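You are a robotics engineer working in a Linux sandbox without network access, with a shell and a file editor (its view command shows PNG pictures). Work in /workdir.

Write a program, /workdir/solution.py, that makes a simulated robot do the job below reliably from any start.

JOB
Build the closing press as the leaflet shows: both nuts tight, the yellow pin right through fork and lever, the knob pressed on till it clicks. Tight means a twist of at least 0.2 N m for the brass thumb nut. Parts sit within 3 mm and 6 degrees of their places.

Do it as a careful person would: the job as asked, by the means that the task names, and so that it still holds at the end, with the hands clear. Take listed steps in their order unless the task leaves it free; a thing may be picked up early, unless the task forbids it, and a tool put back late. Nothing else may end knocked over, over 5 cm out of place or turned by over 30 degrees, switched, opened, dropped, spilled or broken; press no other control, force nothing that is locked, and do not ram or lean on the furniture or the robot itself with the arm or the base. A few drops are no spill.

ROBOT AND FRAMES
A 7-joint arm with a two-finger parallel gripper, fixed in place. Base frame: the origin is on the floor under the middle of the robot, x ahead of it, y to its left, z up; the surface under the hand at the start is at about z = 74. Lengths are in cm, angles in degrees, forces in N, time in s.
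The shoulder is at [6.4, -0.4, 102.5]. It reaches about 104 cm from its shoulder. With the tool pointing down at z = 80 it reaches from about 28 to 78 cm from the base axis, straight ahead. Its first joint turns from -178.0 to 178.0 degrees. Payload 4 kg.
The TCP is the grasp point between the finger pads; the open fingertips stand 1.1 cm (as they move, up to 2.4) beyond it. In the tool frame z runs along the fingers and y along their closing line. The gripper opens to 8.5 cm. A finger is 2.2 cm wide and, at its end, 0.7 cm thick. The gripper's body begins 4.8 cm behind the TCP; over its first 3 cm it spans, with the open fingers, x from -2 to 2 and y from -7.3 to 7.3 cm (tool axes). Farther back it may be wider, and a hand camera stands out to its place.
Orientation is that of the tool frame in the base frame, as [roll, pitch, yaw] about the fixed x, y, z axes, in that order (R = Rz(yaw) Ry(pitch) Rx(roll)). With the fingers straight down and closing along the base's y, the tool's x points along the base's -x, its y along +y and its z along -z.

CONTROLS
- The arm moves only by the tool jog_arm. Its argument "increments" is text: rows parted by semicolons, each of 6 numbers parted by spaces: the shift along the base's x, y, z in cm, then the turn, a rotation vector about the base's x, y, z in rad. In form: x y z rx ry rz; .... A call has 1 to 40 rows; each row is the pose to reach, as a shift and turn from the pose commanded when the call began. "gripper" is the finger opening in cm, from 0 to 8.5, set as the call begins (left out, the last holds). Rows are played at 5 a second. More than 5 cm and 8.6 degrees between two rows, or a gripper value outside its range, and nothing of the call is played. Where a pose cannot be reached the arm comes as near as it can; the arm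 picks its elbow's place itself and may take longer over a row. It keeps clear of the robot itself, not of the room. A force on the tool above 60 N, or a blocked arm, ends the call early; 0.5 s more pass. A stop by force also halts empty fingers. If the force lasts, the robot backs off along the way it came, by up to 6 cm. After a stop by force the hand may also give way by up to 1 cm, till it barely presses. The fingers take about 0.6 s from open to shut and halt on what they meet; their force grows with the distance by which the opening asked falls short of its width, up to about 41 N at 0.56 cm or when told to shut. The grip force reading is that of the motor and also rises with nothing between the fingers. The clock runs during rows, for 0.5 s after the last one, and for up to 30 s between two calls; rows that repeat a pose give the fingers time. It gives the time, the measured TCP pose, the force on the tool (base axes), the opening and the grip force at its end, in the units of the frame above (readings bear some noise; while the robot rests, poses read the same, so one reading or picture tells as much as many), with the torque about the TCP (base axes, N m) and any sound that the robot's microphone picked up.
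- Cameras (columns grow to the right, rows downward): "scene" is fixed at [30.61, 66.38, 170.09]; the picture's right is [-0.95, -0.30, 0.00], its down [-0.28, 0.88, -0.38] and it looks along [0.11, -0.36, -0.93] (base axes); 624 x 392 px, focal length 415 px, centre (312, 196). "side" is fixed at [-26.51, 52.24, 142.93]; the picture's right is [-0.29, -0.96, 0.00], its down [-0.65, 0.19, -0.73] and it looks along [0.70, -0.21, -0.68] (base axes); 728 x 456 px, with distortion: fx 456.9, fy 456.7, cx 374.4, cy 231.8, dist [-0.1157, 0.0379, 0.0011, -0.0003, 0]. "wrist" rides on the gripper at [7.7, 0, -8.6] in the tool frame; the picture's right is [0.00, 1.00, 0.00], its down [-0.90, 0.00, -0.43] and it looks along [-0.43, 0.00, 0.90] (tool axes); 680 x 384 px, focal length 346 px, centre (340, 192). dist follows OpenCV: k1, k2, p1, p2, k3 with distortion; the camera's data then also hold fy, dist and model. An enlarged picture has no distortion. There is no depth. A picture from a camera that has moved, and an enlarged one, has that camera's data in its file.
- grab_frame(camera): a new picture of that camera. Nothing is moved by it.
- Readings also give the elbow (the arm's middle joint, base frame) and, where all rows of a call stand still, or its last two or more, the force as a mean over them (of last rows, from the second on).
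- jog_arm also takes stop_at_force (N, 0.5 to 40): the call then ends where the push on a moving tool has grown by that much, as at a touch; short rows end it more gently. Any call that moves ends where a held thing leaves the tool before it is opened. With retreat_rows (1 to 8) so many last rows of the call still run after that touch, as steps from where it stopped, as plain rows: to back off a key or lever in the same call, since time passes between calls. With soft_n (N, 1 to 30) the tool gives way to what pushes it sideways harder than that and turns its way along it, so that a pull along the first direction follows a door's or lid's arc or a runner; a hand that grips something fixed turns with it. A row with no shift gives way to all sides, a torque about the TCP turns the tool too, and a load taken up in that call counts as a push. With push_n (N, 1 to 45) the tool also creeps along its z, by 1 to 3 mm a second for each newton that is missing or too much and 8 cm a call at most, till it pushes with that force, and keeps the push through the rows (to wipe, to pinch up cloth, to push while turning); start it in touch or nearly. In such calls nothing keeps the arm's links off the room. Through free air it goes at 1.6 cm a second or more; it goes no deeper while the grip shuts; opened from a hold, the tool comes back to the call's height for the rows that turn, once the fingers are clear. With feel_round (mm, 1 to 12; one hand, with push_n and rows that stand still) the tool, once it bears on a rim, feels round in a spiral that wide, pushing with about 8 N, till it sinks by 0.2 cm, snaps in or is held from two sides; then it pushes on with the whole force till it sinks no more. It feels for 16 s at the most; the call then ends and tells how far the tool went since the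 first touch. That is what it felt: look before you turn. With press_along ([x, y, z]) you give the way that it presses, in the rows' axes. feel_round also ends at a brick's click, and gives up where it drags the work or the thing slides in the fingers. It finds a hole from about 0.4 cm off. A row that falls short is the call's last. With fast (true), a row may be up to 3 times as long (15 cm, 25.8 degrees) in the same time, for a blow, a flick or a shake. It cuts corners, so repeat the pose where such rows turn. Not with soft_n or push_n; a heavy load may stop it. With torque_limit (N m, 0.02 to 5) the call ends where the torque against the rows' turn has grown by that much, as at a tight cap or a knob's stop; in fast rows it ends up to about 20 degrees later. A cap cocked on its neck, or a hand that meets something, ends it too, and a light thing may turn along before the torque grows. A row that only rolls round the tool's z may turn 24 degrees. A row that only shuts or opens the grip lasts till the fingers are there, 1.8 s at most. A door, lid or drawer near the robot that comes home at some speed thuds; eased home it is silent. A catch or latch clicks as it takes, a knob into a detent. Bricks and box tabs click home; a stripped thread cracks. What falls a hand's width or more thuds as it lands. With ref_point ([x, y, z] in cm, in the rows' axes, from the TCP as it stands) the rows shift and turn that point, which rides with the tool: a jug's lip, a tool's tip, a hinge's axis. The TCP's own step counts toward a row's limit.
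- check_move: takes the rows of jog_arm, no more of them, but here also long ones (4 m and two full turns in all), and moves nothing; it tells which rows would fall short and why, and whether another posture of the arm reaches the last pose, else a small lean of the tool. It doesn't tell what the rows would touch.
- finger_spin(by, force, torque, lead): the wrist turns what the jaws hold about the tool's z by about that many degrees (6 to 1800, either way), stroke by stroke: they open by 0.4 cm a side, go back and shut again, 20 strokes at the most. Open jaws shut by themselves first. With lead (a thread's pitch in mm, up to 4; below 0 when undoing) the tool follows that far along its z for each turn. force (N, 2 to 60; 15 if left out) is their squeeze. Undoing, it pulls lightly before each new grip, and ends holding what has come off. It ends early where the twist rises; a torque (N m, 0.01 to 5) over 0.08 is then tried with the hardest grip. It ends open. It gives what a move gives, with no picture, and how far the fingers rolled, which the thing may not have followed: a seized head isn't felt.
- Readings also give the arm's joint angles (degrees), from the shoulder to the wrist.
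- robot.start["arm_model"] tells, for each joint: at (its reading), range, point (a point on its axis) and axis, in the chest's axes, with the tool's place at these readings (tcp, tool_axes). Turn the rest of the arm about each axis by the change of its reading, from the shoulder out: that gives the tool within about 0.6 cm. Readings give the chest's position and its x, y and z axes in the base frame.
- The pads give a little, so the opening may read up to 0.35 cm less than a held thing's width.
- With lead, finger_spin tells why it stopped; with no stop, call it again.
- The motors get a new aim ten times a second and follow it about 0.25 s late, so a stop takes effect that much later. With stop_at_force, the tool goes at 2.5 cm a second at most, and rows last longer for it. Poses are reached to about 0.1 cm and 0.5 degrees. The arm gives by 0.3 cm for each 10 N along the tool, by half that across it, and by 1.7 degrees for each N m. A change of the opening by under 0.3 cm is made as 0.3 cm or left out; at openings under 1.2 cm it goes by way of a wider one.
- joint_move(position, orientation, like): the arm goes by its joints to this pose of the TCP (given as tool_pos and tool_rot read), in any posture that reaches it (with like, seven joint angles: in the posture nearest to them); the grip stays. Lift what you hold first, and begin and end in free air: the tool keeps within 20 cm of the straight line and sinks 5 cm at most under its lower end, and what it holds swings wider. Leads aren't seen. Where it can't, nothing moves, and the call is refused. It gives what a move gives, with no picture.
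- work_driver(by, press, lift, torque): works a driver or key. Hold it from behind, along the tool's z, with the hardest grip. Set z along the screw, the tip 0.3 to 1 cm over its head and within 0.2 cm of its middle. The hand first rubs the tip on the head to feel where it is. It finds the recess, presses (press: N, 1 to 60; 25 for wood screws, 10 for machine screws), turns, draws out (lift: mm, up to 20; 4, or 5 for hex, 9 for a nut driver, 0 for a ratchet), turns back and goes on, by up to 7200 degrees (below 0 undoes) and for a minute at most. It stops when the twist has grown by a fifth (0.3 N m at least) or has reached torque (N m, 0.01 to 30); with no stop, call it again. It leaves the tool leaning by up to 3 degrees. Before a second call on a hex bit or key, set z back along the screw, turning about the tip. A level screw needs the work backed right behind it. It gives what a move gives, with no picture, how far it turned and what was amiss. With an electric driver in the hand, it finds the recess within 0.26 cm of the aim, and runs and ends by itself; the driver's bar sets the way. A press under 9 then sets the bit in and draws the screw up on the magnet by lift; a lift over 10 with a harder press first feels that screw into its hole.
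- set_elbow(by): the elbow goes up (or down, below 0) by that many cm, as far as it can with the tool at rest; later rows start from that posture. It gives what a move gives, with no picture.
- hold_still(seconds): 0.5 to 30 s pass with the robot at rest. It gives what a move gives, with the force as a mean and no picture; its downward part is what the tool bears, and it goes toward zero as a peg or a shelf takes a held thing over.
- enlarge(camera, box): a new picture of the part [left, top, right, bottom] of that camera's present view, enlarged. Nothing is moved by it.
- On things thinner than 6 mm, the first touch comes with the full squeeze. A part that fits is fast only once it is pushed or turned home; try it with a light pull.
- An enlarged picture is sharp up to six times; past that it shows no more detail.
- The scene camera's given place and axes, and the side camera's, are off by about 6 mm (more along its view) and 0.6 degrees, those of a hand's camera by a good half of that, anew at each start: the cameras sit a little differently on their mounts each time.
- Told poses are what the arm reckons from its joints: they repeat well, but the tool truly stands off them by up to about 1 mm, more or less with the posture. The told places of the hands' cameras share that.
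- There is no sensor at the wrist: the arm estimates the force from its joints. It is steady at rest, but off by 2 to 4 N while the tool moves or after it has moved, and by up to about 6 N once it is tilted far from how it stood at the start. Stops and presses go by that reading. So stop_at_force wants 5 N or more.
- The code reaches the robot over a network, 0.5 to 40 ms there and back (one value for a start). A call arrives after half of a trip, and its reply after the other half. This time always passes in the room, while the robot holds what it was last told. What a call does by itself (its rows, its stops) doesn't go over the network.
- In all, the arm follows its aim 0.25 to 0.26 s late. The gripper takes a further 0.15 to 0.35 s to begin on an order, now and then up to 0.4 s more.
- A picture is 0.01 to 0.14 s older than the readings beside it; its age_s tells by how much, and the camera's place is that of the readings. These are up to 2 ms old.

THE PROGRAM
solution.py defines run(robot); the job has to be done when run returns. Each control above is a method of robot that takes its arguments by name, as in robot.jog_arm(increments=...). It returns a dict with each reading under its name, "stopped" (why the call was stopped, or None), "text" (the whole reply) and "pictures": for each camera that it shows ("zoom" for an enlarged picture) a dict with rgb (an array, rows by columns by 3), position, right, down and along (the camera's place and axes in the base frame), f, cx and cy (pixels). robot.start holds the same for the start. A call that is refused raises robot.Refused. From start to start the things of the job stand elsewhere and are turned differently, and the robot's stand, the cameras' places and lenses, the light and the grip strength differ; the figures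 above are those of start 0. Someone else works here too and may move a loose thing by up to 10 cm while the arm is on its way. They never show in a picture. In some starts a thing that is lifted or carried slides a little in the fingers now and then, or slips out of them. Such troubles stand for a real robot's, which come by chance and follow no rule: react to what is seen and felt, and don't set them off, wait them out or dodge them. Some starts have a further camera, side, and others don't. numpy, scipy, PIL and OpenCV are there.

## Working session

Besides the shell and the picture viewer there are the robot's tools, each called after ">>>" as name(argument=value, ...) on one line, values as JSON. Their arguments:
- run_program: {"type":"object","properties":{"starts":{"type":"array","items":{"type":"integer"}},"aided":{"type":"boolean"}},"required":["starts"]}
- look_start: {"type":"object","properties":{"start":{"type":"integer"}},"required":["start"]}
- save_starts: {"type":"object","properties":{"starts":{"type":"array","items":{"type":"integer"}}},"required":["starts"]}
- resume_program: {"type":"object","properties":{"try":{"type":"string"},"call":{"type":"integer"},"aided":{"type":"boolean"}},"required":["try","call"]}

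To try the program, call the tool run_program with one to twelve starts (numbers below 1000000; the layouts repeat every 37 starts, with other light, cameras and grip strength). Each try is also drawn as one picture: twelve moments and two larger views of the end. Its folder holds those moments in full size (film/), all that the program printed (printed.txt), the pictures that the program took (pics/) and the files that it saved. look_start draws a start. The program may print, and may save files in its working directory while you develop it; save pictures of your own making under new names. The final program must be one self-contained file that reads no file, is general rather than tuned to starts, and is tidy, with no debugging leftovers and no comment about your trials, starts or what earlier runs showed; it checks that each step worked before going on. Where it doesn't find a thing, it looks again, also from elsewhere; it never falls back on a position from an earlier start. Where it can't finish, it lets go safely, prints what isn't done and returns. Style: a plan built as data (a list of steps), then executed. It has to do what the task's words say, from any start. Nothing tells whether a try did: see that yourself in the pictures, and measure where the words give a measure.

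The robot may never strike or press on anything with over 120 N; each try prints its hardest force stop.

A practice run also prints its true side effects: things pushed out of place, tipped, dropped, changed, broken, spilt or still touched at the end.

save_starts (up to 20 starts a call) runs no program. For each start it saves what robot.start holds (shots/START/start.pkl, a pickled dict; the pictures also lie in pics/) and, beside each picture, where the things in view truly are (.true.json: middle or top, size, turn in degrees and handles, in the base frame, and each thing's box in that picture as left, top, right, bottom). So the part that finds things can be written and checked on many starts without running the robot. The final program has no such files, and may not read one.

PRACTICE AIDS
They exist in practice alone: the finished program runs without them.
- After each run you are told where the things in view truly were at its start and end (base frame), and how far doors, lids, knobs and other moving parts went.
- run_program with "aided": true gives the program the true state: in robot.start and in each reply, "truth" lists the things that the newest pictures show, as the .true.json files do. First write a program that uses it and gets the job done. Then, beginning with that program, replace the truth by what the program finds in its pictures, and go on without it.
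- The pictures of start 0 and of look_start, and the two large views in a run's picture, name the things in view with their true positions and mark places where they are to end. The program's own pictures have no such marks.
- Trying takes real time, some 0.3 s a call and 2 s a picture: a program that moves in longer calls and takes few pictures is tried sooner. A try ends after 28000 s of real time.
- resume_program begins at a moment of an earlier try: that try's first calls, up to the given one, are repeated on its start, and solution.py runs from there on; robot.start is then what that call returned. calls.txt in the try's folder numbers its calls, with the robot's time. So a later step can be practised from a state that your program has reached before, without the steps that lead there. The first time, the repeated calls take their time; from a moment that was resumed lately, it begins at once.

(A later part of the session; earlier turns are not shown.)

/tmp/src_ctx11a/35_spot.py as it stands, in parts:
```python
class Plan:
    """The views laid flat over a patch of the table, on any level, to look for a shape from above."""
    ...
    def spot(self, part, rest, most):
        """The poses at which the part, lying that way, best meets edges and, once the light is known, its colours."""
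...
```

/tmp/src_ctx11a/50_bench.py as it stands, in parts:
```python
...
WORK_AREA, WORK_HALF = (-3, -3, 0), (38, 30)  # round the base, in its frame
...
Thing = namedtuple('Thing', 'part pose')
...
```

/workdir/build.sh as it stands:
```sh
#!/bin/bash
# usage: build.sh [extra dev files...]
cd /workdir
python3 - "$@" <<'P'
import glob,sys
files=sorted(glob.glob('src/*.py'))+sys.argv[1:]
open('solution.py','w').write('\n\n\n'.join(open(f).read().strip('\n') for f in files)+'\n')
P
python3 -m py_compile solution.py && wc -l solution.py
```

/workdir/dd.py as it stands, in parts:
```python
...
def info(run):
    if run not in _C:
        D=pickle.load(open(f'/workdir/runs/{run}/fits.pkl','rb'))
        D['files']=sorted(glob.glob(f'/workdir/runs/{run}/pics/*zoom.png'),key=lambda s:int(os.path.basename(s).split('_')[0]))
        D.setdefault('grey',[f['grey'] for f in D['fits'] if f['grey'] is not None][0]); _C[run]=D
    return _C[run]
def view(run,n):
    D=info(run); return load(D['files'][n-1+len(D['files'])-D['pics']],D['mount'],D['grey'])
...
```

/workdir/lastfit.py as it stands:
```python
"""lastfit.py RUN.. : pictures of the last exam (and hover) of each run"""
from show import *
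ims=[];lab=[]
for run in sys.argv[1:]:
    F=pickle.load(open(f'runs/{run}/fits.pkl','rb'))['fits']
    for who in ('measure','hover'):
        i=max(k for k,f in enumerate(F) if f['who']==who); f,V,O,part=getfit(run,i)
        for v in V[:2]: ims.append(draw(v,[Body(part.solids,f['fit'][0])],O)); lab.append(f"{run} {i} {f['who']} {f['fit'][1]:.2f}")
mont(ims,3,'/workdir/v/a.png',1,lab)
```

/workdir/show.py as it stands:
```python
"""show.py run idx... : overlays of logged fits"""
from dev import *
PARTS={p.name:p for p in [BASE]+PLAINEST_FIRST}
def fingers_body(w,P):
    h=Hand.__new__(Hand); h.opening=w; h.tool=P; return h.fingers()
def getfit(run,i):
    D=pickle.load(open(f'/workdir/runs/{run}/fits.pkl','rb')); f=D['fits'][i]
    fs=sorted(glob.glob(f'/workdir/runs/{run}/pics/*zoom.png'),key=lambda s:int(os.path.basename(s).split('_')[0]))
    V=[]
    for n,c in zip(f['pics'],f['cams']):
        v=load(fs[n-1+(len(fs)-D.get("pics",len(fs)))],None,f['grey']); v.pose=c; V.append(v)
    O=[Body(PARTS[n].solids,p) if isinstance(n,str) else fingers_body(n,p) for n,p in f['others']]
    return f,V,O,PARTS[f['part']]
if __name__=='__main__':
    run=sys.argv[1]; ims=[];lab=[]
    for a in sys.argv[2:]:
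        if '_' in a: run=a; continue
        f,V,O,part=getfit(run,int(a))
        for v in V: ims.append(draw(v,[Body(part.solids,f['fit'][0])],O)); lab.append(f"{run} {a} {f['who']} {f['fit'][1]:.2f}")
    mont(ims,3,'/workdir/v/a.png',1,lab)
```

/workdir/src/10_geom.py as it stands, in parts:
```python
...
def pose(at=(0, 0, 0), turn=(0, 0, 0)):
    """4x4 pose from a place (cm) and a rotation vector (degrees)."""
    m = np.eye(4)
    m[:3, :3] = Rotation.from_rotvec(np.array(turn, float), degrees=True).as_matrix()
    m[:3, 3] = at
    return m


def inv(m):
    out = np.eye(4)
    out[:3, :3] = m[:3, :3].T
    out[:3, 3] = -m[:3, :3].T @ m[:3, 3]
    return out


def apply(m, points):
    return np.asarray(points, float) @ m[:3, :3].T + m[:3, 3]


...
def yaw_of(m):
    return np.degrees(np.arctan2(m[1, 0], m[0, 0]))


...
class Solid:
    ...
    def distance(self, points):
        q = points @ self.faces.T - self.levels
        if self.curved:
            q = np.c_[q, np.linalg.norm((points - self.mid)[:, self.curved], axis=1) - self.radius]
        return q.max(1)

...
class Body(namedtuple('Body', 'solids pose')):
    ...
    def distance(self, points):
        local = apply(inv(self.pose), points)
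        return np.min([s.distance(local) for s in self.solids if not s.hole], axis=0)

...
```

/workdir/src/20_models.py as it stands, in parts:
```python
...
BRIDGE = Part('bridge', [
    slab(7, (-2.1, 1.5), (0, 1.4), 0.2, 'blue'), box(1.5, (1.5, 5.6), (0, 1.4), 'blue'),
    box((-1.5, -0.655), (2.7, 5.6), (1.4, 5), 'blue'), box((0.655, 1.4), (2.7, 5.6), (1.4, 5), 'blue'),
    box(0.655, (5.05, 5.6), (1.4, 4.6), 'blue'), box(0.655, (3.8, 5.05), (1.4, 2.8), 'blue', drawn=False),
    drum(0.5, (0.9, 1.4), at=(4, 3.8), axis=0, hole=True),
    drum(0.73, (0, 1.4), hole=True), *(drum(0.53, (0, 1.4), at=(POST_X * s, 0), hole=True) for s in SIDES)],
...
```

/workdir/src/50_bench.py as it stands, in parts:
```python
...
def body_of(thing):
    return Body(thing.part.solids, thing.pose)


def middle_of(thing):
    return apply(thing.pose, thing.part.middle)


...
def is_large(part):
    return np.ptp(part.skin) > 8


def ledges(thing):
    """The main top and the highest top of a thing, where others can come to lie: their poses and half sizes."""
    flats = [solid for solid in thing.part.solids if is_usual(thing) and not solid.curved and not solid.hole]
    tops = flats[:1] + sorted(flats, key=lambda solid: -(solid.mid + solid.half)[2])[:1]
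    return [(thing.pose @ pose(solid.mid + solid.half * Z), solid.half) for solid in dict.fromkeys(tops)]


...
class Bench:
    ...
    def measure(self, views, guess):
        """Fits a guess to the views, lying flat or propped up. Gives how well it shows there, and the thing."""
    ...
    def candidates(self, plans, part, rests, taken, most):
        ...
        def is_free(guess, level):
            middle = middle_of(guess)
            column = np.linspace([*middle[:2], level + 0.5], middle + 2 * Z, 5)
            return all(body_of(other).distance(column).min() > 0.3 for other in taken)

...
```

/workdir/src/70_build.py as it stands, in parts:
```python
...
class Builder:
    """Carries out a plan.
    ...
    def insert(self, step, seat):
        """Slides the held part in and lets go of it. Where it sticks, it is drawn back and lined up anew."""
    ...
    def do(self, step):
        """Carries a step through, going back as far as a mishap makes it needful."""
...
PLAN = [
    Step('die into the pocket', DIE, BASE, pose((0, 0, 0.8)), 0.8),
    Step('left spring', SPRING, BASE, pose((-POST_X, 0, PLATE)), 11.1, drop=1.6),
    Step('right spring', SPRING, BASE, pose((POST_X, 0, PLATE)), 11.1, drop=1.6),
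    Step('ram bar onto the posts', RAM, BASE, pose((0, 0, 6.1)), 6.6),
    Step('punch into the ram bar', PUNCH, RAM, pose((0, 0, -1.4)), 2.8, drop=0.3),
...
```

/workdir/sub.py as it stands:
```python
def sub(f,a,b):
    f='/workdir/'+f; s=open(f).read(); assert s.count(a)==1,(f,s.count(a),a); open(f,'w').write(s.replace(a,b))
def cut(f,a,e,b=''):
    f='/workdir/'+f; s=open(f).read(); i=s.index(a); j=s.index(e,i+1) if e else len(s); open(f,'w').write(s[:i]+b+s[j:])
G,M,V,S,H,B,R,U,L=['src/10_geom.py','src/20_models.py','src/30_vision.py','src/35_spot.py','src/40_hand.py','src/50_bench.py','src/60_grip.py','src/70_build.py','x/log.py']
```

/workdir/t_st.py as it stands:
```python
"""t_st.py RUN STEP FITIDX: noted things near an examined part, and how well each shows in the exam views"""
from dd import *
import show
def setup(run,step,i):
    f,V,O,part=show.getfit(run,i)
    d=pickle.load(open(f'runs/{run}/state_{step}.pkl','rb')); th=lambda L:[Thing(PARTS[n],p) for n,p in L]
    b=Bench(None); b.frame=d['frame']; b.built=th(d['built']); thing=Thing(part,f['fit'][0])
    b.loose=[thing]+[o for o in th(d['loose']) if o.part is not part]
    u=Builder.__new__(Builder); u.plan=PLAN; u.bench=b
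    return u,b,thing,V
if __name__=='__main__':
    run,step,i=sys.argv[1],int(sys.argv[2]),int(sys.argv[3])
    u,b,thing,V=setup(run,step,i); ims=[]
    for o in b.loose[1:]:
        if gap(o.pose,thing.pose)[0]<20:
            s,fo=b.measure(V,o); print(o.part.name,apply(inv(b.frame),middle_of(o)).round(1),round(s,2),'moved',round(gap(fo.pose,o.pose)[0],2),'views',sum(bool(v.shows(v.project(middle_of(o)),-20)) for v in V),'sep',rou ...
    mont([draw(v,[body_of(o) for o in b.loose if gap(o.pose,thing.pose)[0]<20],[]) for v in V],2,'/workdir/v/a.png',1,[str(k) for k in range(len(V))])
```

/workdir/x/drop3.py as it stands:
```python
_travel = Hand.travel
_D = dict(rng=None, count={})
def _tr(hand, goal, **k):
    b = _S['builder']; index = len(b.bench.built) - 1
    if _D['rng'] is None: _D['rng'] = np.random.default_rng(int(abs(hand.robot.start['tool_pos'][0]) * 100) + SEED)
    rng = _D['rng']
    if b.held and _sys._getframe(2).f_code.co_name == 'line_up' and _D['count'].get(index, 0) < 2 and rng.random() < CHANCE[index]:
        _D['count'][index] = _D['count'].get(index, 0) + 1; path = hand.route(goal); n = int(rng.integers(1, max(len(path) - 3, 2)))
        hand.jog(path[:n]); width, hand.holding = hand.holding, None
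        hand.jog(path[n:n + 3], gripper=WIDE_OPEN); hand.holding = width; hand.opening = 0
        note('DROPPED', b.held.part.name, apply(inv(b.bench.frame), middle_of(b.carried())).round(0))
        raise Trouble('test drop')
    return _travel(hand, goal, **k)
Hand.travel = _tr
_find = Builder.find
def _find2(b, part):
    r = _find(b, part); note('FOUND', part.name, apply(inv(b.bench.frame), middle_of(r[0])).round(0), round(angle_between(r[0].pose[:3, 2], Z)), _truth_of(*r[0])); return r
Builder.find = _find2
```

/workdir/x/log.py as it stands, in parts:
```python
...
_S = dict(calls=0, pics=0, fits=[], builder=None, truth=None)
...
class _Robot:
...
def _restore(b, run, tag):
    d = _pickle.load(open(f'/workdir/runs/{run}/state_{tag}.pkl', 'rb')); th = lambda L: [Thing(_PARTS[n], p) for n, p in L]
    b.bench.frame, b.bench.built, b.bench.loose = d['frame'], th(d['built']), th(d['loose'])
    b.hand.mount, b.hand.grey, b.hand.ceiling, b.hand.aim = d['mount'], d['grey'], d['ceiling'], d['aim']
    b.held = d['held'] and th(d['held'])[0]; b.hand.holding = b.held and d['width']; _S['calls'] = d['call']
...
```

```bash
cd /workdir && cat > x/res2.py <<'E'
def run(robot):
    key = min(RESUMES, key=lambda k: abs(robot.start['time_s'] - RESUMES[k][0]))
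    _, first, last = RESUMES[key]
    b = Builder(_Robot(robot), PLAN); _restore(b, key, first); b.hand.aim = b.hand.tool; b.touched = {PLAN[first].part}
    try:
        for index in range(first, last): b.do(PLAN[index])
    except (Trouble, GiveUp) as e: print('Trouble', e)
    finally: _pickle.dump(dict(pics=_S['pics'], fits=_S['fits'], frame=b.bench.frame, mount=b.hand.mount), open('fits.pkl', 'wb'))
E
for r in 122 123 125 129 132; do tac runs/048_start$r/log.txt | awk '/let_go<recover<do/{l=$0} /^DROPPED/{print l; print; exit}' | cut -c1-100; done
python3 - <<'E'
print(open('/workdir/x/arg.py').read())
E
```

```text
  #265 t517  grip<let_go<recover<do {'gripper': 4.0} p[50.07, 2.96, 96.5] F[1.1, 2.8, -0.2] w4.05 q3
DROPPED ram bar [-2. -1. 21.]
  #622 t1305  grip<let_go<recover<do {'gripper': 3.69} p[27.62, 51.95, 96.73] F[-1.7, 0.1, 1.0] w3.6
DROPPED thumb nut [-22.  -5.  21.]
  #184 t344  grip<let_go<recover<do {'gripper': 4.0} p[43.04, 50.57, 96.85] F[-2.6, -0.1, 1.2] w4.06
DROPPED ram bar [-0.  0. 21.]
  #347 t658  grip<let_go<recover<do {'gripper': 3.88} p[31.42, 47.8, 96.26] F[0.4, -0.7, -0.7] w3.84
DROPPED bridge [ 5. -2. 20.]
  #262 t518  grip<let_go<recover<do {'gripper': 4.0} p[25.83, 51.66, 96.72] F[0.6, 2.3, -0.8] w4.03 
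DROPPED ram bar [-3. -1. 21.]
CHANCE, SEED = [.3, .25, .25, .35, .4, .3, .3, .4, .45, .45, .5, .5, .6, .3], 1
```

```bash
cd /workdir && cat > x/arg2.py <<'E'
RESUMES = {'048_start122': (518, 3, 7), '048_start123': (1306, 9, 10), '048_start125': (345, 3, 4), '048_start129': (659, 7, 8), '048_start132': (519, 3, 4)}
E
python3 - <<'E'
from sub import *
sub('x/res2.py',"key = min(RESUMES, key=lambda k: abs(robot.start['time_s'] - RESUMES[k][0]))","key = min(RESUMES, key=lambda k: abs(robot.start['time_s'] - RESUMES[k][0]) + 9 * (abs(robot.start['tool_pos'][1] - RESUMES[k][3]) > 3))")
sub('x/res2.py',"_, first, last = RESUMES[key]","_, first, last, _ = RESUMES[key]")
open('/workdir/x/arg2.py','w').write("RESUMES = {'048_start122': (518, 3, 7, 3), '048_start123': (1306, 9, 10, 52), '048_start125': (345, 3, 4, 50.6), '048_start129': (659, 7, 8, 47.8), '048_start132': (519, 3, 4, 51.7)}\n")
E
sed -n '/^_find = /,$p' x/drop3.py > x/found.py; ./build.sh x/log.py x/arg2.py x/found.py x/res2.py
```

```text
2035 solution.py
```

>>> resume_program(try="048_start122", call=266, aided=true)

```text
start 122: the program ran to its end; ended at 762 s after 132 calls; force stops 0; side effects: none; picture: runs/049_start122/film.png
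truly, at the start (base frame, cm): brass die middle [58.2, -24.0, 75.1], turned 154.0 degrees; ram bar middle [28.9, 24.4, 74.7], turned 79.0 degrees; black punch middle [57.2, -0.9, 75.9], turned 54.0 degrees; blue bridge middle [33.6, -19.7, 76.5], turned -167.0 degrees; push rod middle [61.8, 5.0, 75.9], turned 174.0 degrees; steel lever middle [31.2, 2.0, 75.4], turned -13.0 degrees; yellow pivot pin middle [50.5, -10.8, 74.6], turned -175.0 degrees; return spring middle [56.2, 10.3, 76.2], turned -36.0 degrees; red spacer middle [59.3, 17.2, 75.0], turned -26.0 degrees; return spring middle [41.8, -9.3, 76.2], turned 96.0 degrees; red spacer middle [44.8, 14.5, 75.0], turned 91.0 degrees; black ball knob middle [29.9, -10.7, 75.3], turned -51.0 degrees; brass thumb nut middle [44.9, 20.4, 74.7], turned 130.0 degrees; brass thumb nut middle [39.1, -3.5, 74.7], turned 23.0 degrees; pin rack middle [54.0, -17.5, 75.1], turned -90.0 degrees; leaflet middle [76.8, 1.1, 87.3], turned -91.0 degrees
truly, at the end (base frame, cm): brass die middle [51.0, 0.5, 75.9], turned -90.0 degrees; ram bar middle [51.0, 0.5, 80.8], turned 90.0 degrees; black punch middle [51.1, 0.5, 80.6], turned 55.0 degrees; blue bridge middle [33.6, -19.7, 76.5], turned -167.0 degrees; push rod middle [61.8, 5.0, 75.9], turned 174.0 degrees; steel lever middle [31.2, 2.0, 75.4], turned -13.0 degrees; yellow pivot pin middle [50.5, -10.8, 74.6], turned -175.0 degrees; return spring middle [51.0, 6.0, 77.8], turned -123.0 degrees; red spacer middle [51.0, -5.0, 82.5], turned -40.0 degrees; return spring middle [51.0, -5.0, 77.8], turned 131.0 degrees; red spacer middle [51.1, 6.0, 82.5], turned -38.0 degrees; black ball knob middle [29.9, -10.7, 75.3], turned -51.0 degrees; brass thumb nut middle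 [44.9, 20.5, 74.7], turned 127.0 degrees; brass thumb nut middle [39.1, -3.5, 74.7], turned 23.0 degrees; pin rack middle [54.0, -17.5, 75.1], turned -90.0 degrees; leaflet middle [76.8, 1.1, 87.3], turned -91.0 degrees
```

>>> resume_program(try="048_start125", call=185, aided=true)

```text
start 125: the program ran to its end; ended at 497 s after 83 calls; force stops 0; side effects: none; picture: runs/050_start125/film.png
truly, at the start (base frame, cm): brass die middle [58.0, 31.7, 75.1], turned -131.0 degrees; ram bar middle [35.0, 69.7, 74.7], turned 125.0 degrees; black punch middle [55.7, 51.7, 75.9], turned 30.0 degrees; blue bridge middle [42.8, 26.6, 76.5], turned -87.0 degrees; push rod middle [31.0, 46.9, 75.9], turned 159.0 degrees; steel lever middle [27.1, 44.5, 75.4], turned 43.0 degrees; yellow pivot pin middle [52.4, 42.2, 74.6], turned -140.0 degrees; return spring middle [30.5, 51.6, 76.2], turned 93.0 degrees; red spacer middle [19.8, 44.5, 75.0], turned 100.0 degrees; return spring middle [12.9, 48.6, 76.2], turned 99.0 degrees; red spacer middle [31.8, 58.2, 75.0], turned -55.0 degrees; black ball knob middle [32.9, 32.7, 75.3], turned 72.0 degrees; brass thumb nut middle [23.4, 60.8, 74.7], turned 156.0 degrees; brass thumb nut middle [49.0, 53.9, 74.7], turned -155.0 degrees; pin rack middle [57.6, 40.0, 75.1], turned -45.0 degrees
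truly, at the end (base frame, cm): brass die middle [42.7, 50.5, 75.9], turned -45.0 degrees; ram bar middle [42.8, 50.6, 80.8], turned -45.0 degrees; black punch middle [55.7, 51.7, 75.9], turned 30.0 degrees; blue bridge middle [42.8, 26.6, 76.5], turned -87.0 degrees; push rod middle [31.0, 46.9, 75.9], turned 159.0 degrees; steel lever middle [27.1, 44.5, 75.4], turned 43.0 degrees; yellow pivot pin middle [52.4, 42.2, 74.6], turned -140.0 degrees; return spring middle [38.8, 54.5, 77.8], turned 83.0 degrees; red spacer middle [19.8, 44.5, 75.0], turned 100.0 degrees; return spring middle [46.6, 46.7, 77.8], turned 67.0 degrees; red spacer middle [31.8, 58.2, 75.0], turned -55.0 degrees; black ball knob middle [32.9, 32.7, 75.3], turned 72.0 degrees; brass thumb nut middle [23.4, 60.8, 74.7], turned 156.0 degrees; brass thumb nut middle [15.3, 57.1, 74.7], turned -105.0 degrees; pin rack middle [57.6, 40.0, 75.1], turned -45.0 degrees; leaflet middle [61.5, 69.2, 87.3], turned -48.0 degrees
```

>>> resume_program(try="048_start129", call=348, aided=true)

```text
start 129: the program ran to its end; ended at 831 s after 66 calls; force stops 0; side effects: none; picture: runs/051_start129/film.png
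truly, at the start (base frame, cm): brass die middle [32.2, 61.1, 75.1], turned 112.0 degrees; ram bar middle [6.9, 55.2, 74.7], turned -40.0 degrees; black punch middle [40.2, 42.4, 75.9], turned 131.0 degrees; blue bridge middle [27.6, 23.0, 76.5], turned 99.0 degrees; push rod middle [35.8, 36.1, 75.9], turned 144.0 degrees; steel lever middle [5.4, 48.8, 75.4], turned -143.0 degrees; yellow pivot pin middle [51.9, 41.9, 74.9], turned 9.0 degrees; return spring middle [5.9, 40.5, 76.2], turned 130.0 degrees; red spacer middle [29.7, 81.0, 75.0], turned 17.0 degrees; return spring middle [25.2, 44.9, 76.2], turned -24.0 degrees; red spacer middle [0.0, 47.3, 75.0], turned -69.0 degrees; black ball knob middle [13.2, 35.6, 75.3], turned 168.0 degrees; brass thumb nut middle [12.0, 63.4, 74.7], turned -46.0 degrees; brass thumb nut middle [19.4, 48.7, 74.7], turned -15.0 degrees; grey outlet spout middle [3.3, 73.8, 78.3], turned -45.0 degrees; red catch cup middle [-4.6, 66.1, 76.4], turned -45.0 degrees
truly, at the end (base frame, cm): brass die middle [28.6, 50.6, 75.9], turned 136.0 degrees; ram bar middle [28.6, 50.6, 80.8], turned -45.0 degrees; black punch middle [28.6, 50.6, 80.6], turned 117.0 degrees; blue bridge middle [36.6, 43.9, 77.7], turned -2.0 degrees; push rod middle [35.8, 36.1, 75.9], turned 144.0 degrees; steel lever middle [5.4, 48.8, 75.4], turned -143.0 degrees; yellow pivot pin middle [51.9, 41.9, 74.9], turned 9.0 degrees; return spring middle [24.8, 54.4, 77.8], turned 4.0 degrees; red spacer middle [24.7, 54.4, 82.5], turned 106.0 degrees; return spring middle [32.5, 46.7, 77.8], turned -11.0 degrees; red spacer middle [32.5, 46.7, 82.5], turned -99.0 degrees; black ball knob middle [13.2, 35.6, 75.3], turned 168.0 degrees; brass thumb nut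 middle [12.0, 63.4, 74.7], turned -46.0 degrees; brass thumb nut middle [19.4, 48.7, 74.7], turned -15.0 degrees; white thumb nut middle [-13.8, 68.2, 74.7], turned -45.0 degrees; red catch cup middle [-4.6, 66.1, 76.4], turned -45.0 degrees
Trouble the bridge is not to be seen
```

>>> resume_program(try="048_start132", call=263, aided=true)

```text
start 132: the program ran to its end; ended at 610 s after 46 calls; force stops 0; side effects: press die was dropped, not set down; press ram was dropped, not set down; picture: runs/052_start132/film.png
truly, at the start (base frame, cm): brass die middle [32.1, 64.4, 75.1], turned 141.0 degrees; ram bar middle [-1.0, 51.5, 74.7], turned -52.0 degrees; black punch middle [46.0, 31.8, 75.9], turned -177.0 degrees; blue bridge middle [33.0, 29.5, 76.5], turned 151.0 degrees; push rod middle [39.2, 51.1, 75.9], turned -157.0 degrees; steel lever middle [14.4, 43.6, 75.4], turned 55.0 degrees; yellow pivot pin middle [52.5, 39.8, 74.6], turned 5.0 degrees; return spring middle [28.4, 41.4, 76.2], turned 127.0 degrees; red spacer middle [15.1, 34.9, 75.0], turned -138.0 degrees; return spring middle [15.1, 58.3, 76.2], turned 124.0 degrees; red spacer middle [31.9, 57.6, 75.0], turned 37.0 degrees; black ball knob middle [19.7, 26.6, 75.3], turned 148.0 degrees; brass thumb nut middle [18.7, 52.3, 74.7], turned -58.0 degrees; brass thumb nut middle [12.1, 61.9, 74.7], turned -40.0 degrees; pin rack middle [43.5, 40.0, 75.1], turned -45.0 degrees
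truly, at the end (base frame, cm): brass die middle [28.6, 50.6, 75.9], turned 135.0 degrees; ram bar middle [28.6, 50.6, 80.8], turned -45.0 degrees; black punch middle [46.0, 31.8, 75.9], turned -177.0 degrees; blue bridge middle [33.0, 29.5, 76.5], turned 151.0 degrees; push rod middle [39.2, 51.1, 75.9], turned -157.0 degrees; steel lever middle [11.8, 41.1, 74.7], turned 129.0 degrees; yellow pivot pin middle [52.5, 39.8, 74.6], turned 5.0 degrees; return spring middle [24.7, 54.4, 77.8], turned 95.0 degrees; red spacer middle [15.2, 34.5, 75.0], turned -140.0 degrees; return spring middle [32.5, 46.7, 77.8], turned 112.0 degrees; red spacer middle [31.9, 57.7, 75.0], turned 36.0 degrees; black ball knob middle [19.7, 26.6, 75.3], turned 148.0 degrees; brass thumb nut middle [18.6, 52.4, 74.7], turned -58.0 degrees; brass thumb nut middle [12.1, 61.9, 74.7], turned -40.0 degrees; pin rack middle [43.5, 40.0, 75.1], turned -45.0 degrees; leaflet middle [49.6, 68.6, 87.3], turned -52.0 degrees
```

>>> resume_program(try="048_start123", call=623, aided=true)

```text
start 123: the program ran to its end; ended at 1585 s after 65 calls; force stops 0; side effects: none; picture: runs/053_start123/film.png
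truly, at the start (base frame, cm): brass die middle [39.4, 30.2, 75.1], turned -13.0 degrees; ram bar middle [28.4, 45.0, 74.7], turned -49.0 degrees; black punch middle [23.2, 31.3, 75.9], turned -137.0 degrees; blue bridge middle [49.0, 18.5, 76.5], turned 106.0 degrees; push rod middle [56.2, 47.8, 75.9], turned 119.0 degrees; steel lever middle [18.0, 43.5, 75.4], turned -161.0 degrees; yellow pivot pin middle [60.1, 41.2, 74.6], turned 86.0 degrees; return spring middle [28.6, 54.4, 76.2], turned 29.0 degrees; red spacer middle [33.5, 20.3, 75.0], turned 114.0 degrees; return spring middle [34.8, 49.0, 76.2], turned -157.0 degrees; red spacer middle [34.1, 62.6, 75.0], turned -157.0 degrees; black ball knob middle [27.2, 35.5, 75.3], turned 51.0 degrees; brass thumb nut middle [21.9, 53.9, 74.7], turned -10.0 degrees; brass thumb nut middle [40.8, 55.9, 74.7], turned -79.0 degrees; pin rack middle [61.2, 29.4, 75.1], turned -45.0 degrees
truly, at the end (base frame, cm): brass die middle [46.3, 39.9, 75.9], turned -45.0 degrees; ram bar middle [46.3, 40.0, 80.8], turned -45.0 degrees; black punch middle [46.3, 40.0, 80.6], turned -33.0 degrees; blue bridge middle [47.5, 41.2, 86.1], turned -45.0 degrees; push rod middle [56.2, 47.8, 75.9], turned 119.0 degrees; steel lever middle [17.7, 43.4, 75.4], turned 179.0 degrees; yellow pivot pin middle [56.4, 41.1, 74.6], turned 109.0 degrees; return spring middle [50.2, 36.1, 77.8], turned -161.0 degrees; red spacer middle [42.4, 43.8, 82.5], turned 119.0 degrees; return spring middle [42.4, 43.9, 77.8], turned -33.0 degrees; red spacer middle [50.2, 36.0, 82.5], turned 118.0 degrees; black ball knob middle [24.9, 31.4, 75.3], turned 10.0 degrees; brass thumb nut middle [50.2, 36.1, 85.7], turned 24.0 degrees; brass thumb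 nut middle [42.4, 43.9, 85.7], turned -135.0 degrees; pin rack middle [61.2, 29.4, 75.1], turned -45.0 degrees; leaflet middle [65.6, 61.8, 87.3], turned -39.0 degrees
```

```bash
cd /workdir && cut -c1-190 runs/051_start129/log.txt | head -50; python3 lastfit.py 051_start129
```

```text
STEP 7 bridge onto the posts call 331
 fit0 measure bridge score 0.02 n1321 d[-0.03  0.06  0.  ] r[ 0.   0.  -0.9] truth-fit [ 9.   20.96  1.24] tilt 9 yaw -2.0
 fit1 measure bridge score 0.02 n1261 d[-0.08  0.16 -0.01] r[ 0.9 -0.6 -0.9] truth-fit [ 9.04 20.87  1.25] tilt 9 yaw -2.0
GAVE UP the bridge is not to be seenTraceback (most recent call last):
  File "/workdir/lastfit.py", line 7, in <module>
    i=max(k for k,f in enumerate(F) if f['who']==who); f,V,O,part=getfit(run,i)
ValueError: max() iterable argument is empty
```

View /workdir/v/a.png

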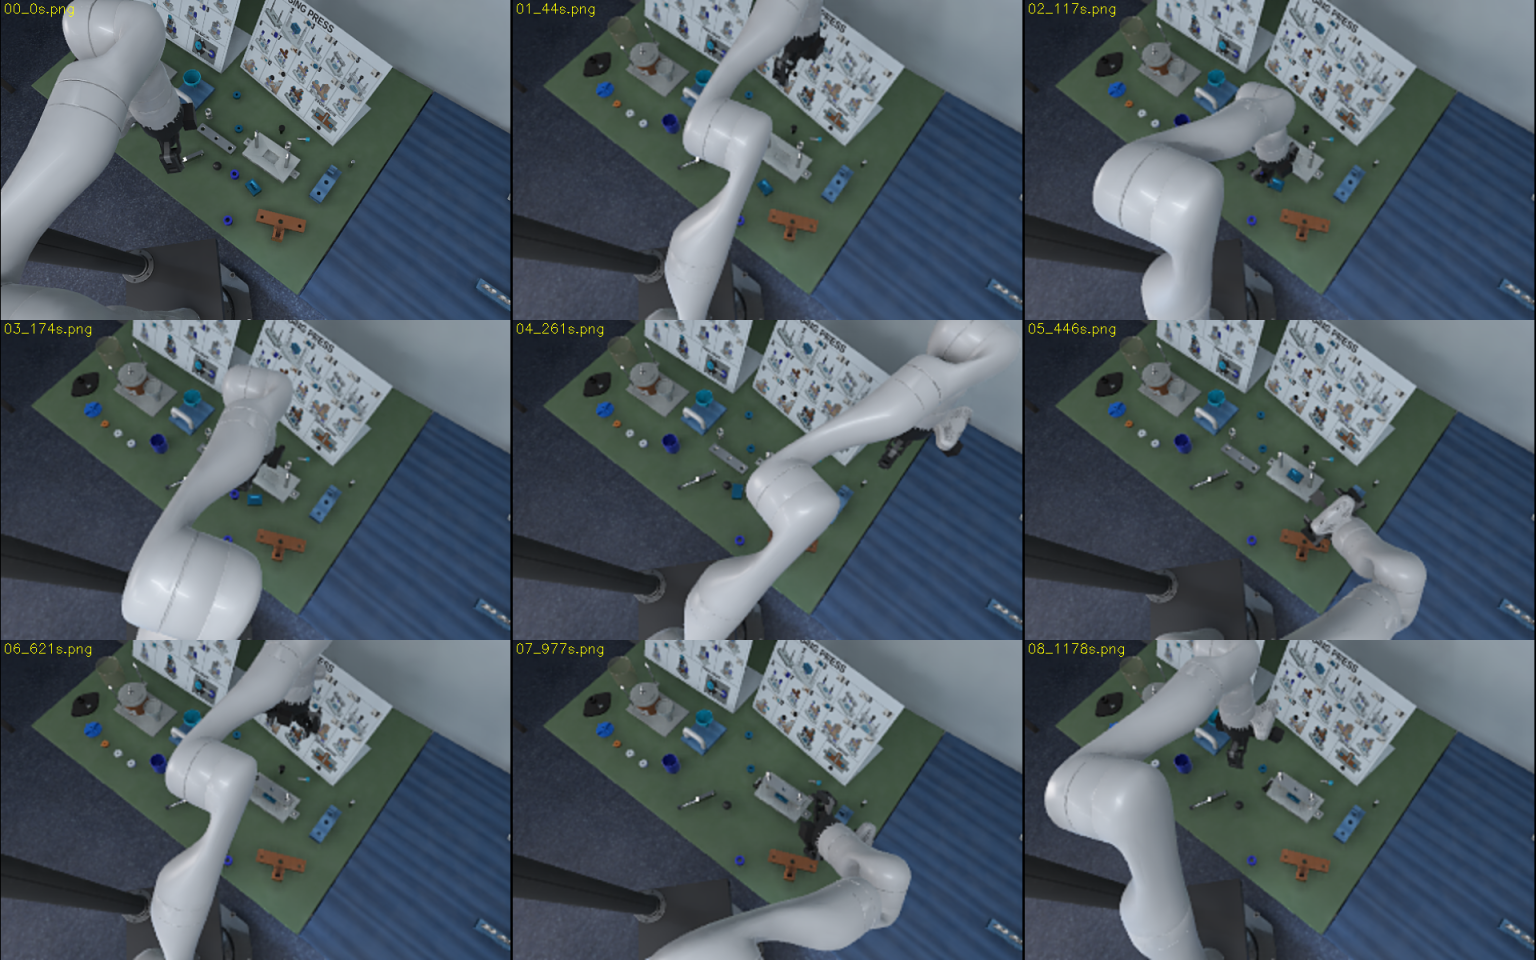

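```bash
cd /workdir && cat t_lost.py; cat src/35_spot.py; ls runs/051_start129/pics | wc -l
```

```text
"""t_lost.py RUN STEP k: offline identify() on the k-th exam of a step, with the state at the step's beginning"""
from dd import *
import show,time
run,step,k=sys.argv[1],int(sys.argv[2]),int(sys.argv[3])
t=open(f'runs/{run}/log.txt').read(); m=re.search(rf'^STEP {step} .*?(?=^STEP|\Z)',t,re.S|re.M)[0]
ids=[int(i) for i in re.findall(r' fit(\d+) measure',m)]; D=info(run); G={}
for i in ids: G.setdefault(tuple(D['fits'][i]['pics']),i)
ids=list(G.values()); print(len(ids),'exams'); f,V,O,part=show.getfit(run,ids[k])
d=pickle.load(open(f'runs/{run}/state_{step}.pkl','rb')); th=lambda L:[Thing(PARTS[n],p) for n,p in L]
b=Bench.__new__(Bench); b.frame=d['frame']; b.built=th(d['built']); b.loose=[o for o in th(d['loose']) if o.part is not part]; b.hint=None
t0=time.time(); s,x=b.identify(V,Thing(part,f['pose']),True); print(s,middle_of(x),angle_between(x.pose[:3,2],Z),time.time()-t0)
for o in b.loose: print(o.part.name,round(b.measure(V,o)[0],2),end='; ')
print()
for c in b.likeliest(V,part,apply(inv(b.frame),middle_of(Thing(part,f['pose'])))*(X+Y),(18,18),b.built): print(round(b.measure(V,c)[0],2),apply(inv(b.frame),middle_of(c)).round(1),round(angle_between(c.pose[:3,2],Z)))
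class Plan:
    """The views laid flat over a patch of the table, on any level, to look for a shape from above."""

    def __init__(self, views, frame, half, cell, on_mat=True):
        self.views, self.cell, self.on_mat = views, cell, on_mat
        self.size = tuple(int(2 * h / cell) for h in half[:2])
        self.corner = frame @ pose([-half[0], -half[1], 0])
        self._maps = {}

    def flat(self, view, image, level):
        """The image as it falls on that level, and where it does."""
        to_camera = inv(view.pose) @ self.corner @ pose(level * Z)
        lens = np.array([[view.f, 0, view.centre[0]], [0, view.f, view.centre[1]], [0, 0, 1]])
        warp = lens @ (to_camera[:3, [0, 1, 3]] * [self.cell, self.cell, 1])
        inside = np.pad(np.ones(view.size[::-1] - 8, np.float32), 4)
        return [cv2.warpPerspective(i, warp, self.size, flags=cv2.WARP_INVERSE_MAP | cv2.INTER_LINEAR)
                for i in (image, inside)]

    def layer(self, kind, level):
        """The mean over the views of a colour's mask or, for 'edges', of the edges' doubled angles (cosine, sine)."""
        if (kind, level) not in self._maps:
            total, count = 0, 0.25
            for view in self.views:
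                if kind == 'edges':
                    image, seen = self.flat(view, view.soft(), level)
                    gx, gy = (cv2.Sobel(image, cv2.CV_32F, *d) for d in ((1, 0), (0, 1)))
                    image = np.array([np.einsum('ijk,ijk->ij', *pair) for pair in ((gx - gy, gx + gy), (2 * gx, gy))])
                    image /= np.hypot(*image) + 2.5
                else:
                    image, seen = self.flat(view, view.mask(kind)[..., None].astype(np.float32), level)
                total, count = total + seen * image.reshape(-1, *seen.shape), count + seen
            self._maps[kind, level] = [cv2.GaussianBlur(m, (0, 0), 0.8) for m in total / count]
        return self._maps[kind, level]

    def agreement(self, kind, points, weights):
        """For each cell, the weighted sum over a layer at these points round it."""
        half = int(np.abs(points[:, :2]).max() / self.cell) + 2
        columns, rows = np.rint(points[:, :2] / self.cell).astype(int).T + half
        levels, total = np.round(points[:, 2] * 2) / 2, 0
        for level in np.unique(levels):
            on = levels == level
            if on.mean() > 0.15:
                for found, wanted in zip(self.layer(kind, level), weights):
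                    kernel = np.zeros((2 * half + 1, 2 * half + 1), np.float32)
                    np.add.at(kernel, (rows[on], columns[on]), wanted[on])
                    total = total + cv2.filter2D(found, -1, kernel, borderType=cv2.BORDER_CONSTANT)
        return total

    def spot(self, part, rest, most):
        """The poses at which the part, lying that way, best meets edges and, once the light is known, its colours."""
        body = Body(part.solids, rest)
        points, tangents = body.outline(apply(rest, part.middle) + 30 * Z, 0.15)
        points, tangents = apply(rest, points), tangents @ rest[:3, :3].T
        points, tangents = (a[np.abs(tangents[:, 2]) < 0.5] for a in (points, tangents))
        radius = np.linalg.norm(points[:, :2], axis=1).max()
        fold = part.fold if on_end(rest) else 1
        patches = [] if self.views[0].grey is None else list(top_side(body))
        area = sum(len(patch) for _, patch in patches)
        scores, best_yaw = np.zeros((2, *self.size[::-1]), np.float32)
        for yaw in np.arange(0, 360 / fold, max(4, 14 / radius)) if fold else [0]:
            turn = pose(turn=yaw * Z)
            doubled = 2 * np.arctan2(*apply(turn, tangents)[:, 1::-1].T) + np.pi
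            score = self.agreement('edges', apply(turn, points), np.array([np.cos(doubled), np.sin(doubled)]))
            if patches:
                score *= 0.3 + sum(self.agreement(colour, apply(turn, patch), np.ones((1, len(patch))))
                                   for colour, patch in patches) / area
            best_yaw[score > scores] = yaw
            scores = np.maximum(scores, score)
        scores /= len(points)
        if patches and self.on_mat:
            scores *= np.minimum(cv2.blur(self.layer('mat', 0)[0], (int((2 * radius + 3) / self.cell),) * 2) / 0.25, 1)
        rows, columns = np.nonzero((scores == cv2.dilate(scores, np.ones((15, 15)))) & (scores > 0.1))
        peaks = sorted(zip(rows, columns), key=lambda at: -scores[at])[:most]
        return [(self.corner @ pose([c * self.cell, r * self.cell, 0], best_yaw[r, c] * Z) @ rest, scores[r, c])
                for r, c in peaks]
62
```

```bash
cd /workdir && sed -n 1,215p src/30_vision.py
```

```text
# ---------------------------------------------------------------- pictures

# Hues as log(red / green) and log(blue / green), against the grey of the press's base.
HUES = {'mat': (-0.23, -0.15), 'grey': (0.01, 0.02), 'red': (0.9, -0.1), 'brass': (0.24, -0.9),
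        'blue': (-0.3, 0.42), 'wood': (0.3, -0.3)}
BLACK_BELOW = -0.68


class View:
    """A picture with its camera. `mount` corrects the told place of the camera; `grey` is its white balance."""

    def __init__(self, picture, mount=None, grey=None):
        self.rgb, self.grey = np.ascontiguousarray(picture['rgb']), grey
        self.f, self.centre = picture['f'], np.array([picture['cx'], picture['cy']]) - 0.5
        self.size = np.array(self.rgb.shape[1::-1])
        self.told = pose(picture['position'])
        axes = np.column_stack([picture['right'], picture['down'], picture['along']])
        self.told[:3, :3] = Rotation.from_matrix(axes).as_matrix()
        self.pose = self.told if mount is None else self.told @ mount
        self._slopes, self._masks = None, {}

    @property
    def eye(self):
        return self.pose[:3, 3]

    def project(self, points, camera=None):
        p = apply(inv(self.pose if camera is None else camera), points)
        return self.f * p[..., :2] / np.maximum(p[..., 2:], 0.1) + self.centre

    def shows(self, pixels, margin=3):
        return ((pixels > margin) & (pixels < self.size - 1 - margin)).all(-1)

    def scale(self, point):
        """Pixels to the cm at that point."""
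        return self.f / max((point - self.eye) @ self.pose[:3, 2], 1)

    def tones(self, pixels=None):
        """The two hue values and the log of the brightness, at these pixels or everywhere."""
        rgb = cv2.blur(self.rgb, (3, 3)) if pixels is None else sample(self.rgb, pixels[None])[0]
        logs = np.log(rgb + np.float32(3))
        return np.stack([logs[..., 0] - logs[..., 1], logs[..., 2] - logs[..., 1], logs[..., 1]], -1)

    def has_colour(self, colour, pixels=None):
        a, b, light = np.moveaxis(self.tones(pixels) - self.grey, -1, 0)
        nearest = np.argmin([(a - u) ** 2 + (b - v) ** 2 for u, v in HUES.values()], axis=0)
        if colour in ('steel', 'black'):
            return (nearest == list(HUES).index('grey')) & ((light < BLACK_BELOW) == (colour == 'black'))
        return nearest == list(HUES).index(colour)

    def mask(self, colour):
        if colour not in self._masks:
            self._masks[colour] = self.has_colour(colour).astype(np.uint8)
        return self._masks[colour]

    def soft(self):
        return cv2.GaussianBlur(np.sqrt(self.rgb.astype(np.float32) + 6), (0, 0), 0.9)

    def edge_profiles(self, pixels, normals, reach):
        """Edge strength (in units of the picture's grain) along each normal, at every half pixel."""
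        if self._slopes is None:
            slopes = [cv2.Sobel(self.soft(), cv2.CV_32F, *d) for d in ((1, 0), (0, 1))]
            grain = max(np.median(np.linalg.norm(slopes[0][::3, ::3], axis=2)), 0.08)
            self._slopes = [s / grain for s in slopes]
        offsets = np.arange(-2 * reach, 2 * reach + 1) / 2
        tangents = normals[:, ::-1] * [1, -1]
        line = pixels[:, None] + offsets[:, None] * normals[:, None]
        gx, gy = (np.mean([sample(s, line + k * tangents[:, None]) for k in (-1.2, 0, 1.2)], axis=0)
                  for s in self._slopes)
        across, along = (np.linalg.norm(gx * d[:, :1, None] + gy * d[:, 1:, None], axis=2)
                         for d in (normals, tangents))
        return np.maximum(across - 0.6 * along, 0)


def sample(image, pixels):
    return cv2.remap(image, pixels.astype(np.float32), None, cv2.INTER_LINEAR, borderMode=cv2.BORDER_REPLICATE)


class Edges:
    """The outline of a body as a view should show it, and the edges found in the picture near to it."""

    def __init__(self, view, body, others=(), reach=4, count=400):
        self.view, self.reach = view, int(np.ceil(reach))
        scale = view.scale(body.pose[:3, 3])
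        step = max(3 / scale, sum(s.half.sum() for s in body.solids if s.drawn) * 3 / count)
        points, tangents = body.outline(view.eye, step)
        world = apply(body.pose, points)
        pixels = view.project(world)
        ahead = view.project(apply(body.pose, points + 0.01 * tangents)) - pixels
        keep = view.shows(pixels) & (np.linalg.norm(ahead, axis=1) > 0.002 * scale)
        for other in others:
            keep &= ~other.hides(view.eye, world, 0.03)
        self.points, self.pixels = points[keep], pixels[keep]
        self.normals = unit(ahead[keep])[:, ::-1] * [1, -1]
        self.peaks = np.zeros((len(self.points), 4 * self.reach + 1))
        self.offsets = self.peaks + np.arange(-2 * self.reach, 2 * self.reach + 1) / 2
        if len(self.points):
            g = view.edge_profiles(self.pixels, self.normals, self.reach)
            left, mid, right = g[:, :-2], g[:, 1:-1], g[:, 2:]
            top = (mid > left) & (mid >= right) & (mid > 2.0)
            self.peaks[:, 1:-1] = top * mid / (mid + 6)
            self.offsets[:, 1:-1] += top * 0.25 * (left - right) / np.minimum(left - 2 * mid + right, -1e-6)

    def travel(self, body_pose, camera=None):
        """How far (pixels) each point lies along its normal with the body at that pose."""
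        return ((self.view.project(apply(body_pose, self.points), camera) - self.pixels) * self.normals).sum(1)

    def support(self, travel, width):
        """Mean edge strength met by the outline, for each row of `travel`."""
        span = np.arange(-int(4 * width), int(4 * width) + 1)
        padded = np.pad(self.peaks, ((0, 0), (len(span), len(span))))
        spread = np.max([np.roll(padded, k, 1) * np.exp(-0.5 * (k / 2 / width) ** 2) for k in span], axis=0)
        index = np.clip(np.rint(2 * (travel + self.reach)).astype(int) + len(span), 0, spread.shape[1] - 1)
        return spread[np.arange(len(self.points)), index].sum(-1)

    def match(self, travel, width):
        """Offset and weight of the likeliest edge for each point."""
        likely = self.peaks / (1 + ((self.offsets - travel[:, None]) / width) ** 2) ** 2
        best = likely.argmax(1)
        rows = np.arange(len(best))
        return self.offsets[rows, best], likely[rows, best]

    def met(self, travel, width):
        """How surely each point meets an edge, from 0 to 1."""
        return np.minimum(self.match(travel, width)[1] / 0.35, 1)


def jacobian(function, x, steps):
    base = function(x)
    return base, np.column_stack([(function(x + d) - base) / h for d, h in zip(np.diag(steps), steps)])


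def refine(edges, travel, x, spread, widths=(2.5, 1.5, 1.0, 0.8, 0.7, 0.7), trust=1.0):
    """Least squares on the matched edges; travel(x) lists each outline's travel, `spread` is the prior on x."""
    for width in widths:
        now, slope = jacobian(lambda v: np.concatenate(travel(v)), x, spread * 1e-3)
        found = [e.match(t, width) for e, t in zip(edges, travel(x))]
        goal, weight = (np.concatenate(column) for column in zip(*found))
        weight = weight * trust
        normal = slope.T @ (weight[:, None] * slope) + np.diag(1 / spread ** 2)
        x = x + np.linalg.solve(normal, slope.T @ (weight * (goal - now)) - x / spread ** 2)
    return x


Fit = namedtuple('Fit', 'pose score count')


def fit_body(views, body, spread, others=(), rounds=2, pivot=None):
    """Moves a body until its outline lies on the edges in the views.

    `spread` is how far it may be off: shifts (cm) and turns (degrees) along and about the axes of `pivot`.
    The score is the share of the outline that meets an edge.
    """
    spread = np.array(spread, float)
    spread[3:] *= any(len(solid.curved) < 3 for solid in body.solids)
    free = spread > 0
    pivot = pose(body.pose[:3, 3]) if pivot is None else pivot
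    start = inv(pivot) @ body.pose
    random = np.random.default_rng(0)

    def placed(x):
        full = np.zeros(6)
        full[free] = x
        return pivot @ pose(full[:3], full[3:]) @ start

    size = max(np.linalg.norm(np.abs(apply(start, s.mid)) + s.half) for s in body.solids)
    slack = np.hypot(spread[:3].max(), np.radians(spread[3:].max()) * size)
    error = max(s.error for s in body.solids) * max((view.scale(pivot[:3, 3]) for view in views), default=1)
    x, spread = np.zeros(free.sum()), spread[free]
    for attempt in range(rounds):
        wide = attempt == 0
        edges = [Edges(v, Body(body.solids, placed(x)), others,
                       np.clip(1.6 * slack * v.scale(pivot[:3, 3]), 4, 70) if wide else max(5, 2 * error))
                 for v in views]
        edges = [e for e in edges if len(e.points)]
        if sum(len(e.points) for e in edges) < 12:
            return Fit(body.pose, 0.0, 0)
        if wide:
            slopes = [jacobian(lambda v: e.travel(placed(v)), x, spread * 1e-3)[1] for e in edges]
            elite, noise = np.zeros((1, len(x))), np.diag(spread * 0.7)
            for width in np.geomspace(max(1.5, edges[0].reach / 10), 1.0, 5):
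                tries = elite[random.integers(len(elite), size=1500)] + random.normal(size=(1500, len(x))) @ noise
                tries = np.vstack([elite, np.clip(tries, -1.5 * spread, 1.5 * spread)])
                merit = sum(e.support(tries @ s.T, width) for e, s in zip(edges, slopes))
                elite = tries[np.argsort(-merit)[:24]]
                noise = 0.45 * np.linalg.cholesky(np.atleast_2d(np.cov(elite.T)) + np.diag((0.02 * spread) ** 2)).T
            x = elite[0]
        trust = min(30 / np.mean([len(e.points) for e in edges]), 1) / max(error, 1) ** 2
        x = refine(edges, lambda v: [e.travel(placed(v)) for e in edges], x, spread, trust=trust)
    met = np.concatenate([e.met(e.travel(placed(x)), max(1.6, 0.7 * error)) for e in edges])
    return Fit(placed(x), float(met.mean()), len(met))


def top_side(body):
    """The points that the body shows from above, by their colour."""
    skin, back = body.skin(), inv(body.pose)
    low, high = skin.min(0), skin.max(0)
    spots = low + np.random.default_rng(0).random((500, 3)) * (high - low) * (X + Y)
    eye = apply(back, (low + high) / 2 + 500 * Z)
    rays = apply(back, spots) - eye
    depths = np.array([s.entry(eye, rays, 0.02 if s.hole else -0.04) for s in body.solids])
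    for index, solid in enumerate(body.solids):
        on = (depths.argmin(0) == index) & np.isfinite(depths[index])
        if solid.colour and on.any():
            yield solid.colour, apply(body.pose, eye + rays[on] * depths[index, on, None])


def colour_share(views, body, others=()):
    """How much of the body's top side has its colour in the views."""
    hits = []
    for (colour, points), view in itertools.product(top_side(body), views):
        seen = view.shows(view.project(points))
        for other in others:
            seen &= ~other.hides(view.eye, points, 0.03)
        if seen.any():
            hits.append(view.has_colour(colour, view.project(points[seen])))
```

```bash
cd /workdir && cat > /tmp/t4.py <<'E'
import sys,time; sys.path.insert(0,'/workdir')
from t_st import *
u,b,thing,_=setup('048_start129',7,154); b.loose=b.loose[1:]
run='051_start129'; D=info(run); print(len(D['files']),D['pics'])
for first in (4,16):
    V=[view(run,first+k) for k in range(12)]
    print('true pose measures',b.measure(V,thing)[0],apply(inv(b.frame),thing.pose[:3,3]),yaw_of(inv(b.frame)@thing.pose))
    plans=[Plan(V,b.frame@pose(WORK_AREA),WORK_HALF,0.25)]+[Plan(V,top,size+2,0.25,on_mat=False) for other in b.built for top,size in ledges(other)]
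    for k,plan in enumerate(plans):
        for at,merit in plan.spot(BRIDGE,BRIDGE.rests[0],3):
            g=Thing(BRIDGE,at); mid=middle_of(g); col=np.linspace([*mid[:2],plan.corner[2,3]+.5],mid+2*Z,5)
            if merit>.12: print(k,round(float(merit),2),apply(inv(b.frame),at[:3,3]).round(1),round(yaw_of(inv(b.frame)@at)),'free',min(body_of(o).distance(col).min() for o in b.built).round(2),'score',round(b.measure(V,g)[0],2))
E
python3 /tmp/t4.py
```

```text
31 31
true pose measures 0.8894361971736563 [11.141 -0.425  1.063] 43.16049177412487
0 0.39 [11.5 -0.5  0. ] 44 free 0.28 score 0.78
true pose measures 0.8896687812381457 [11.141 -0.425  1.063] 43.16049177412487
0 0.37 [11.5 -0.5  0. ] 44 free 0.28 score 0.74
```

```bash
cd /workdir && python3 - <<'E'
from sub import *
sub(B,"""            column = np.linspace([*middle[:2], level + 0.5], middle + 2 * Z, 5)
""","""            column = np.linspace([*middle[:2], level + (1.2 if is_large(part) else 0.5)], middle + 2 * Z, 5)
""")
E
./build.sh x/log.py x/arg2.py x/found.py x/res2.py; for r in 049_start122 050_start125 052_start132 053_start123; do echo == $r; grep "FOUND\|DRAG\|TROUBLE\|clearing\|DONE" runs/$r/log.txt | cut -c1-150; done
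```

```text
2035 solution.py
== 049_start122
FOUND ram bar [-14.  -8.   1.] 0 truth-fit [ 0.   -0.01 -0.02] tilt 0 yaw -10.0
DRAG ram bar [-5.8  -1.55  0.  ]
FOUND ram bar [-13. -14.   1.] 0 truth-fit [-0.02  0.07 -0.03] tilt 0 yaw -10.0
DONE 3 call 296
FOUND punch [1. 6. 2.] 0 truth-fit [-0.06 -0.    0.02] tilt 0 yaw 54.0
DONE 4 call 323
FOUND spacer [-17.  -8.   1.] 0 truth-fit [-0.03  0.03 -0.02] tilt 0 yaw 22.0
DONE 5 call 352
FOUND spacer [-17.   8.   1.] 0 truth-fit [ 0.02  0.01 -0.06] tilt 0 yaw -26.0
DONE 6 call 380
== 050_start125
FOUND ram bar [ 2. 10.  2.] 90 truth-fit [ 0.06  0.04 -0.08] tilt 90 yaw 180.0
 clearing grip 3.5 ('cost 49', array([-51.,  -4.,  -3.]), array([84.,  5., -1.]), 'tilt', 90, 90) cpu 0.421
 clearing grip 3.5 ('cost 52', array([-51.,  -4.,  -3.]), array([14.,  1., -5.]), 'tilt', 90, 90) cpu 0.389
 clearing grip 1.5 ('cost 143', array([-51.,  -8.,  -6.]), array([-69.,   9., -45.]), 'tilt', 90, 45) cpu 0.256
 clearing grip 1.5 ('cost 123', array([129.,  -4.,  -3.]), array([ 43., -35., -28.]), 'tilt', 90, 45) cpu 0.274
FOUND ram bar [-19. -21.   1.] 0 truth-fit [-0.02  0.04 -0.05] tilt 180 yaw -167.0
DONE 3 call 251
== 052_start132
FOUND ram bar [ -7. -14.   1.] 0 truth-fit [ 0.09  0.01 -0.1 ] tilt 180 yaw -51.0
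DRAG ram bar [2. 0. 0.]
FOUND ram bar [ -6. -12.   1.] 0 truth-fit [ 0.11 -0.03 -0.04] tilt 180 yaw -53.0
DONE 3 call 270
== 053_start123
FOUND thumb nut [-44.  -9.   1.] 0 truth-fit [ 0.03  0.02 -0.08] tilt 0 yaw 59.0
DONE 9 call 670
```

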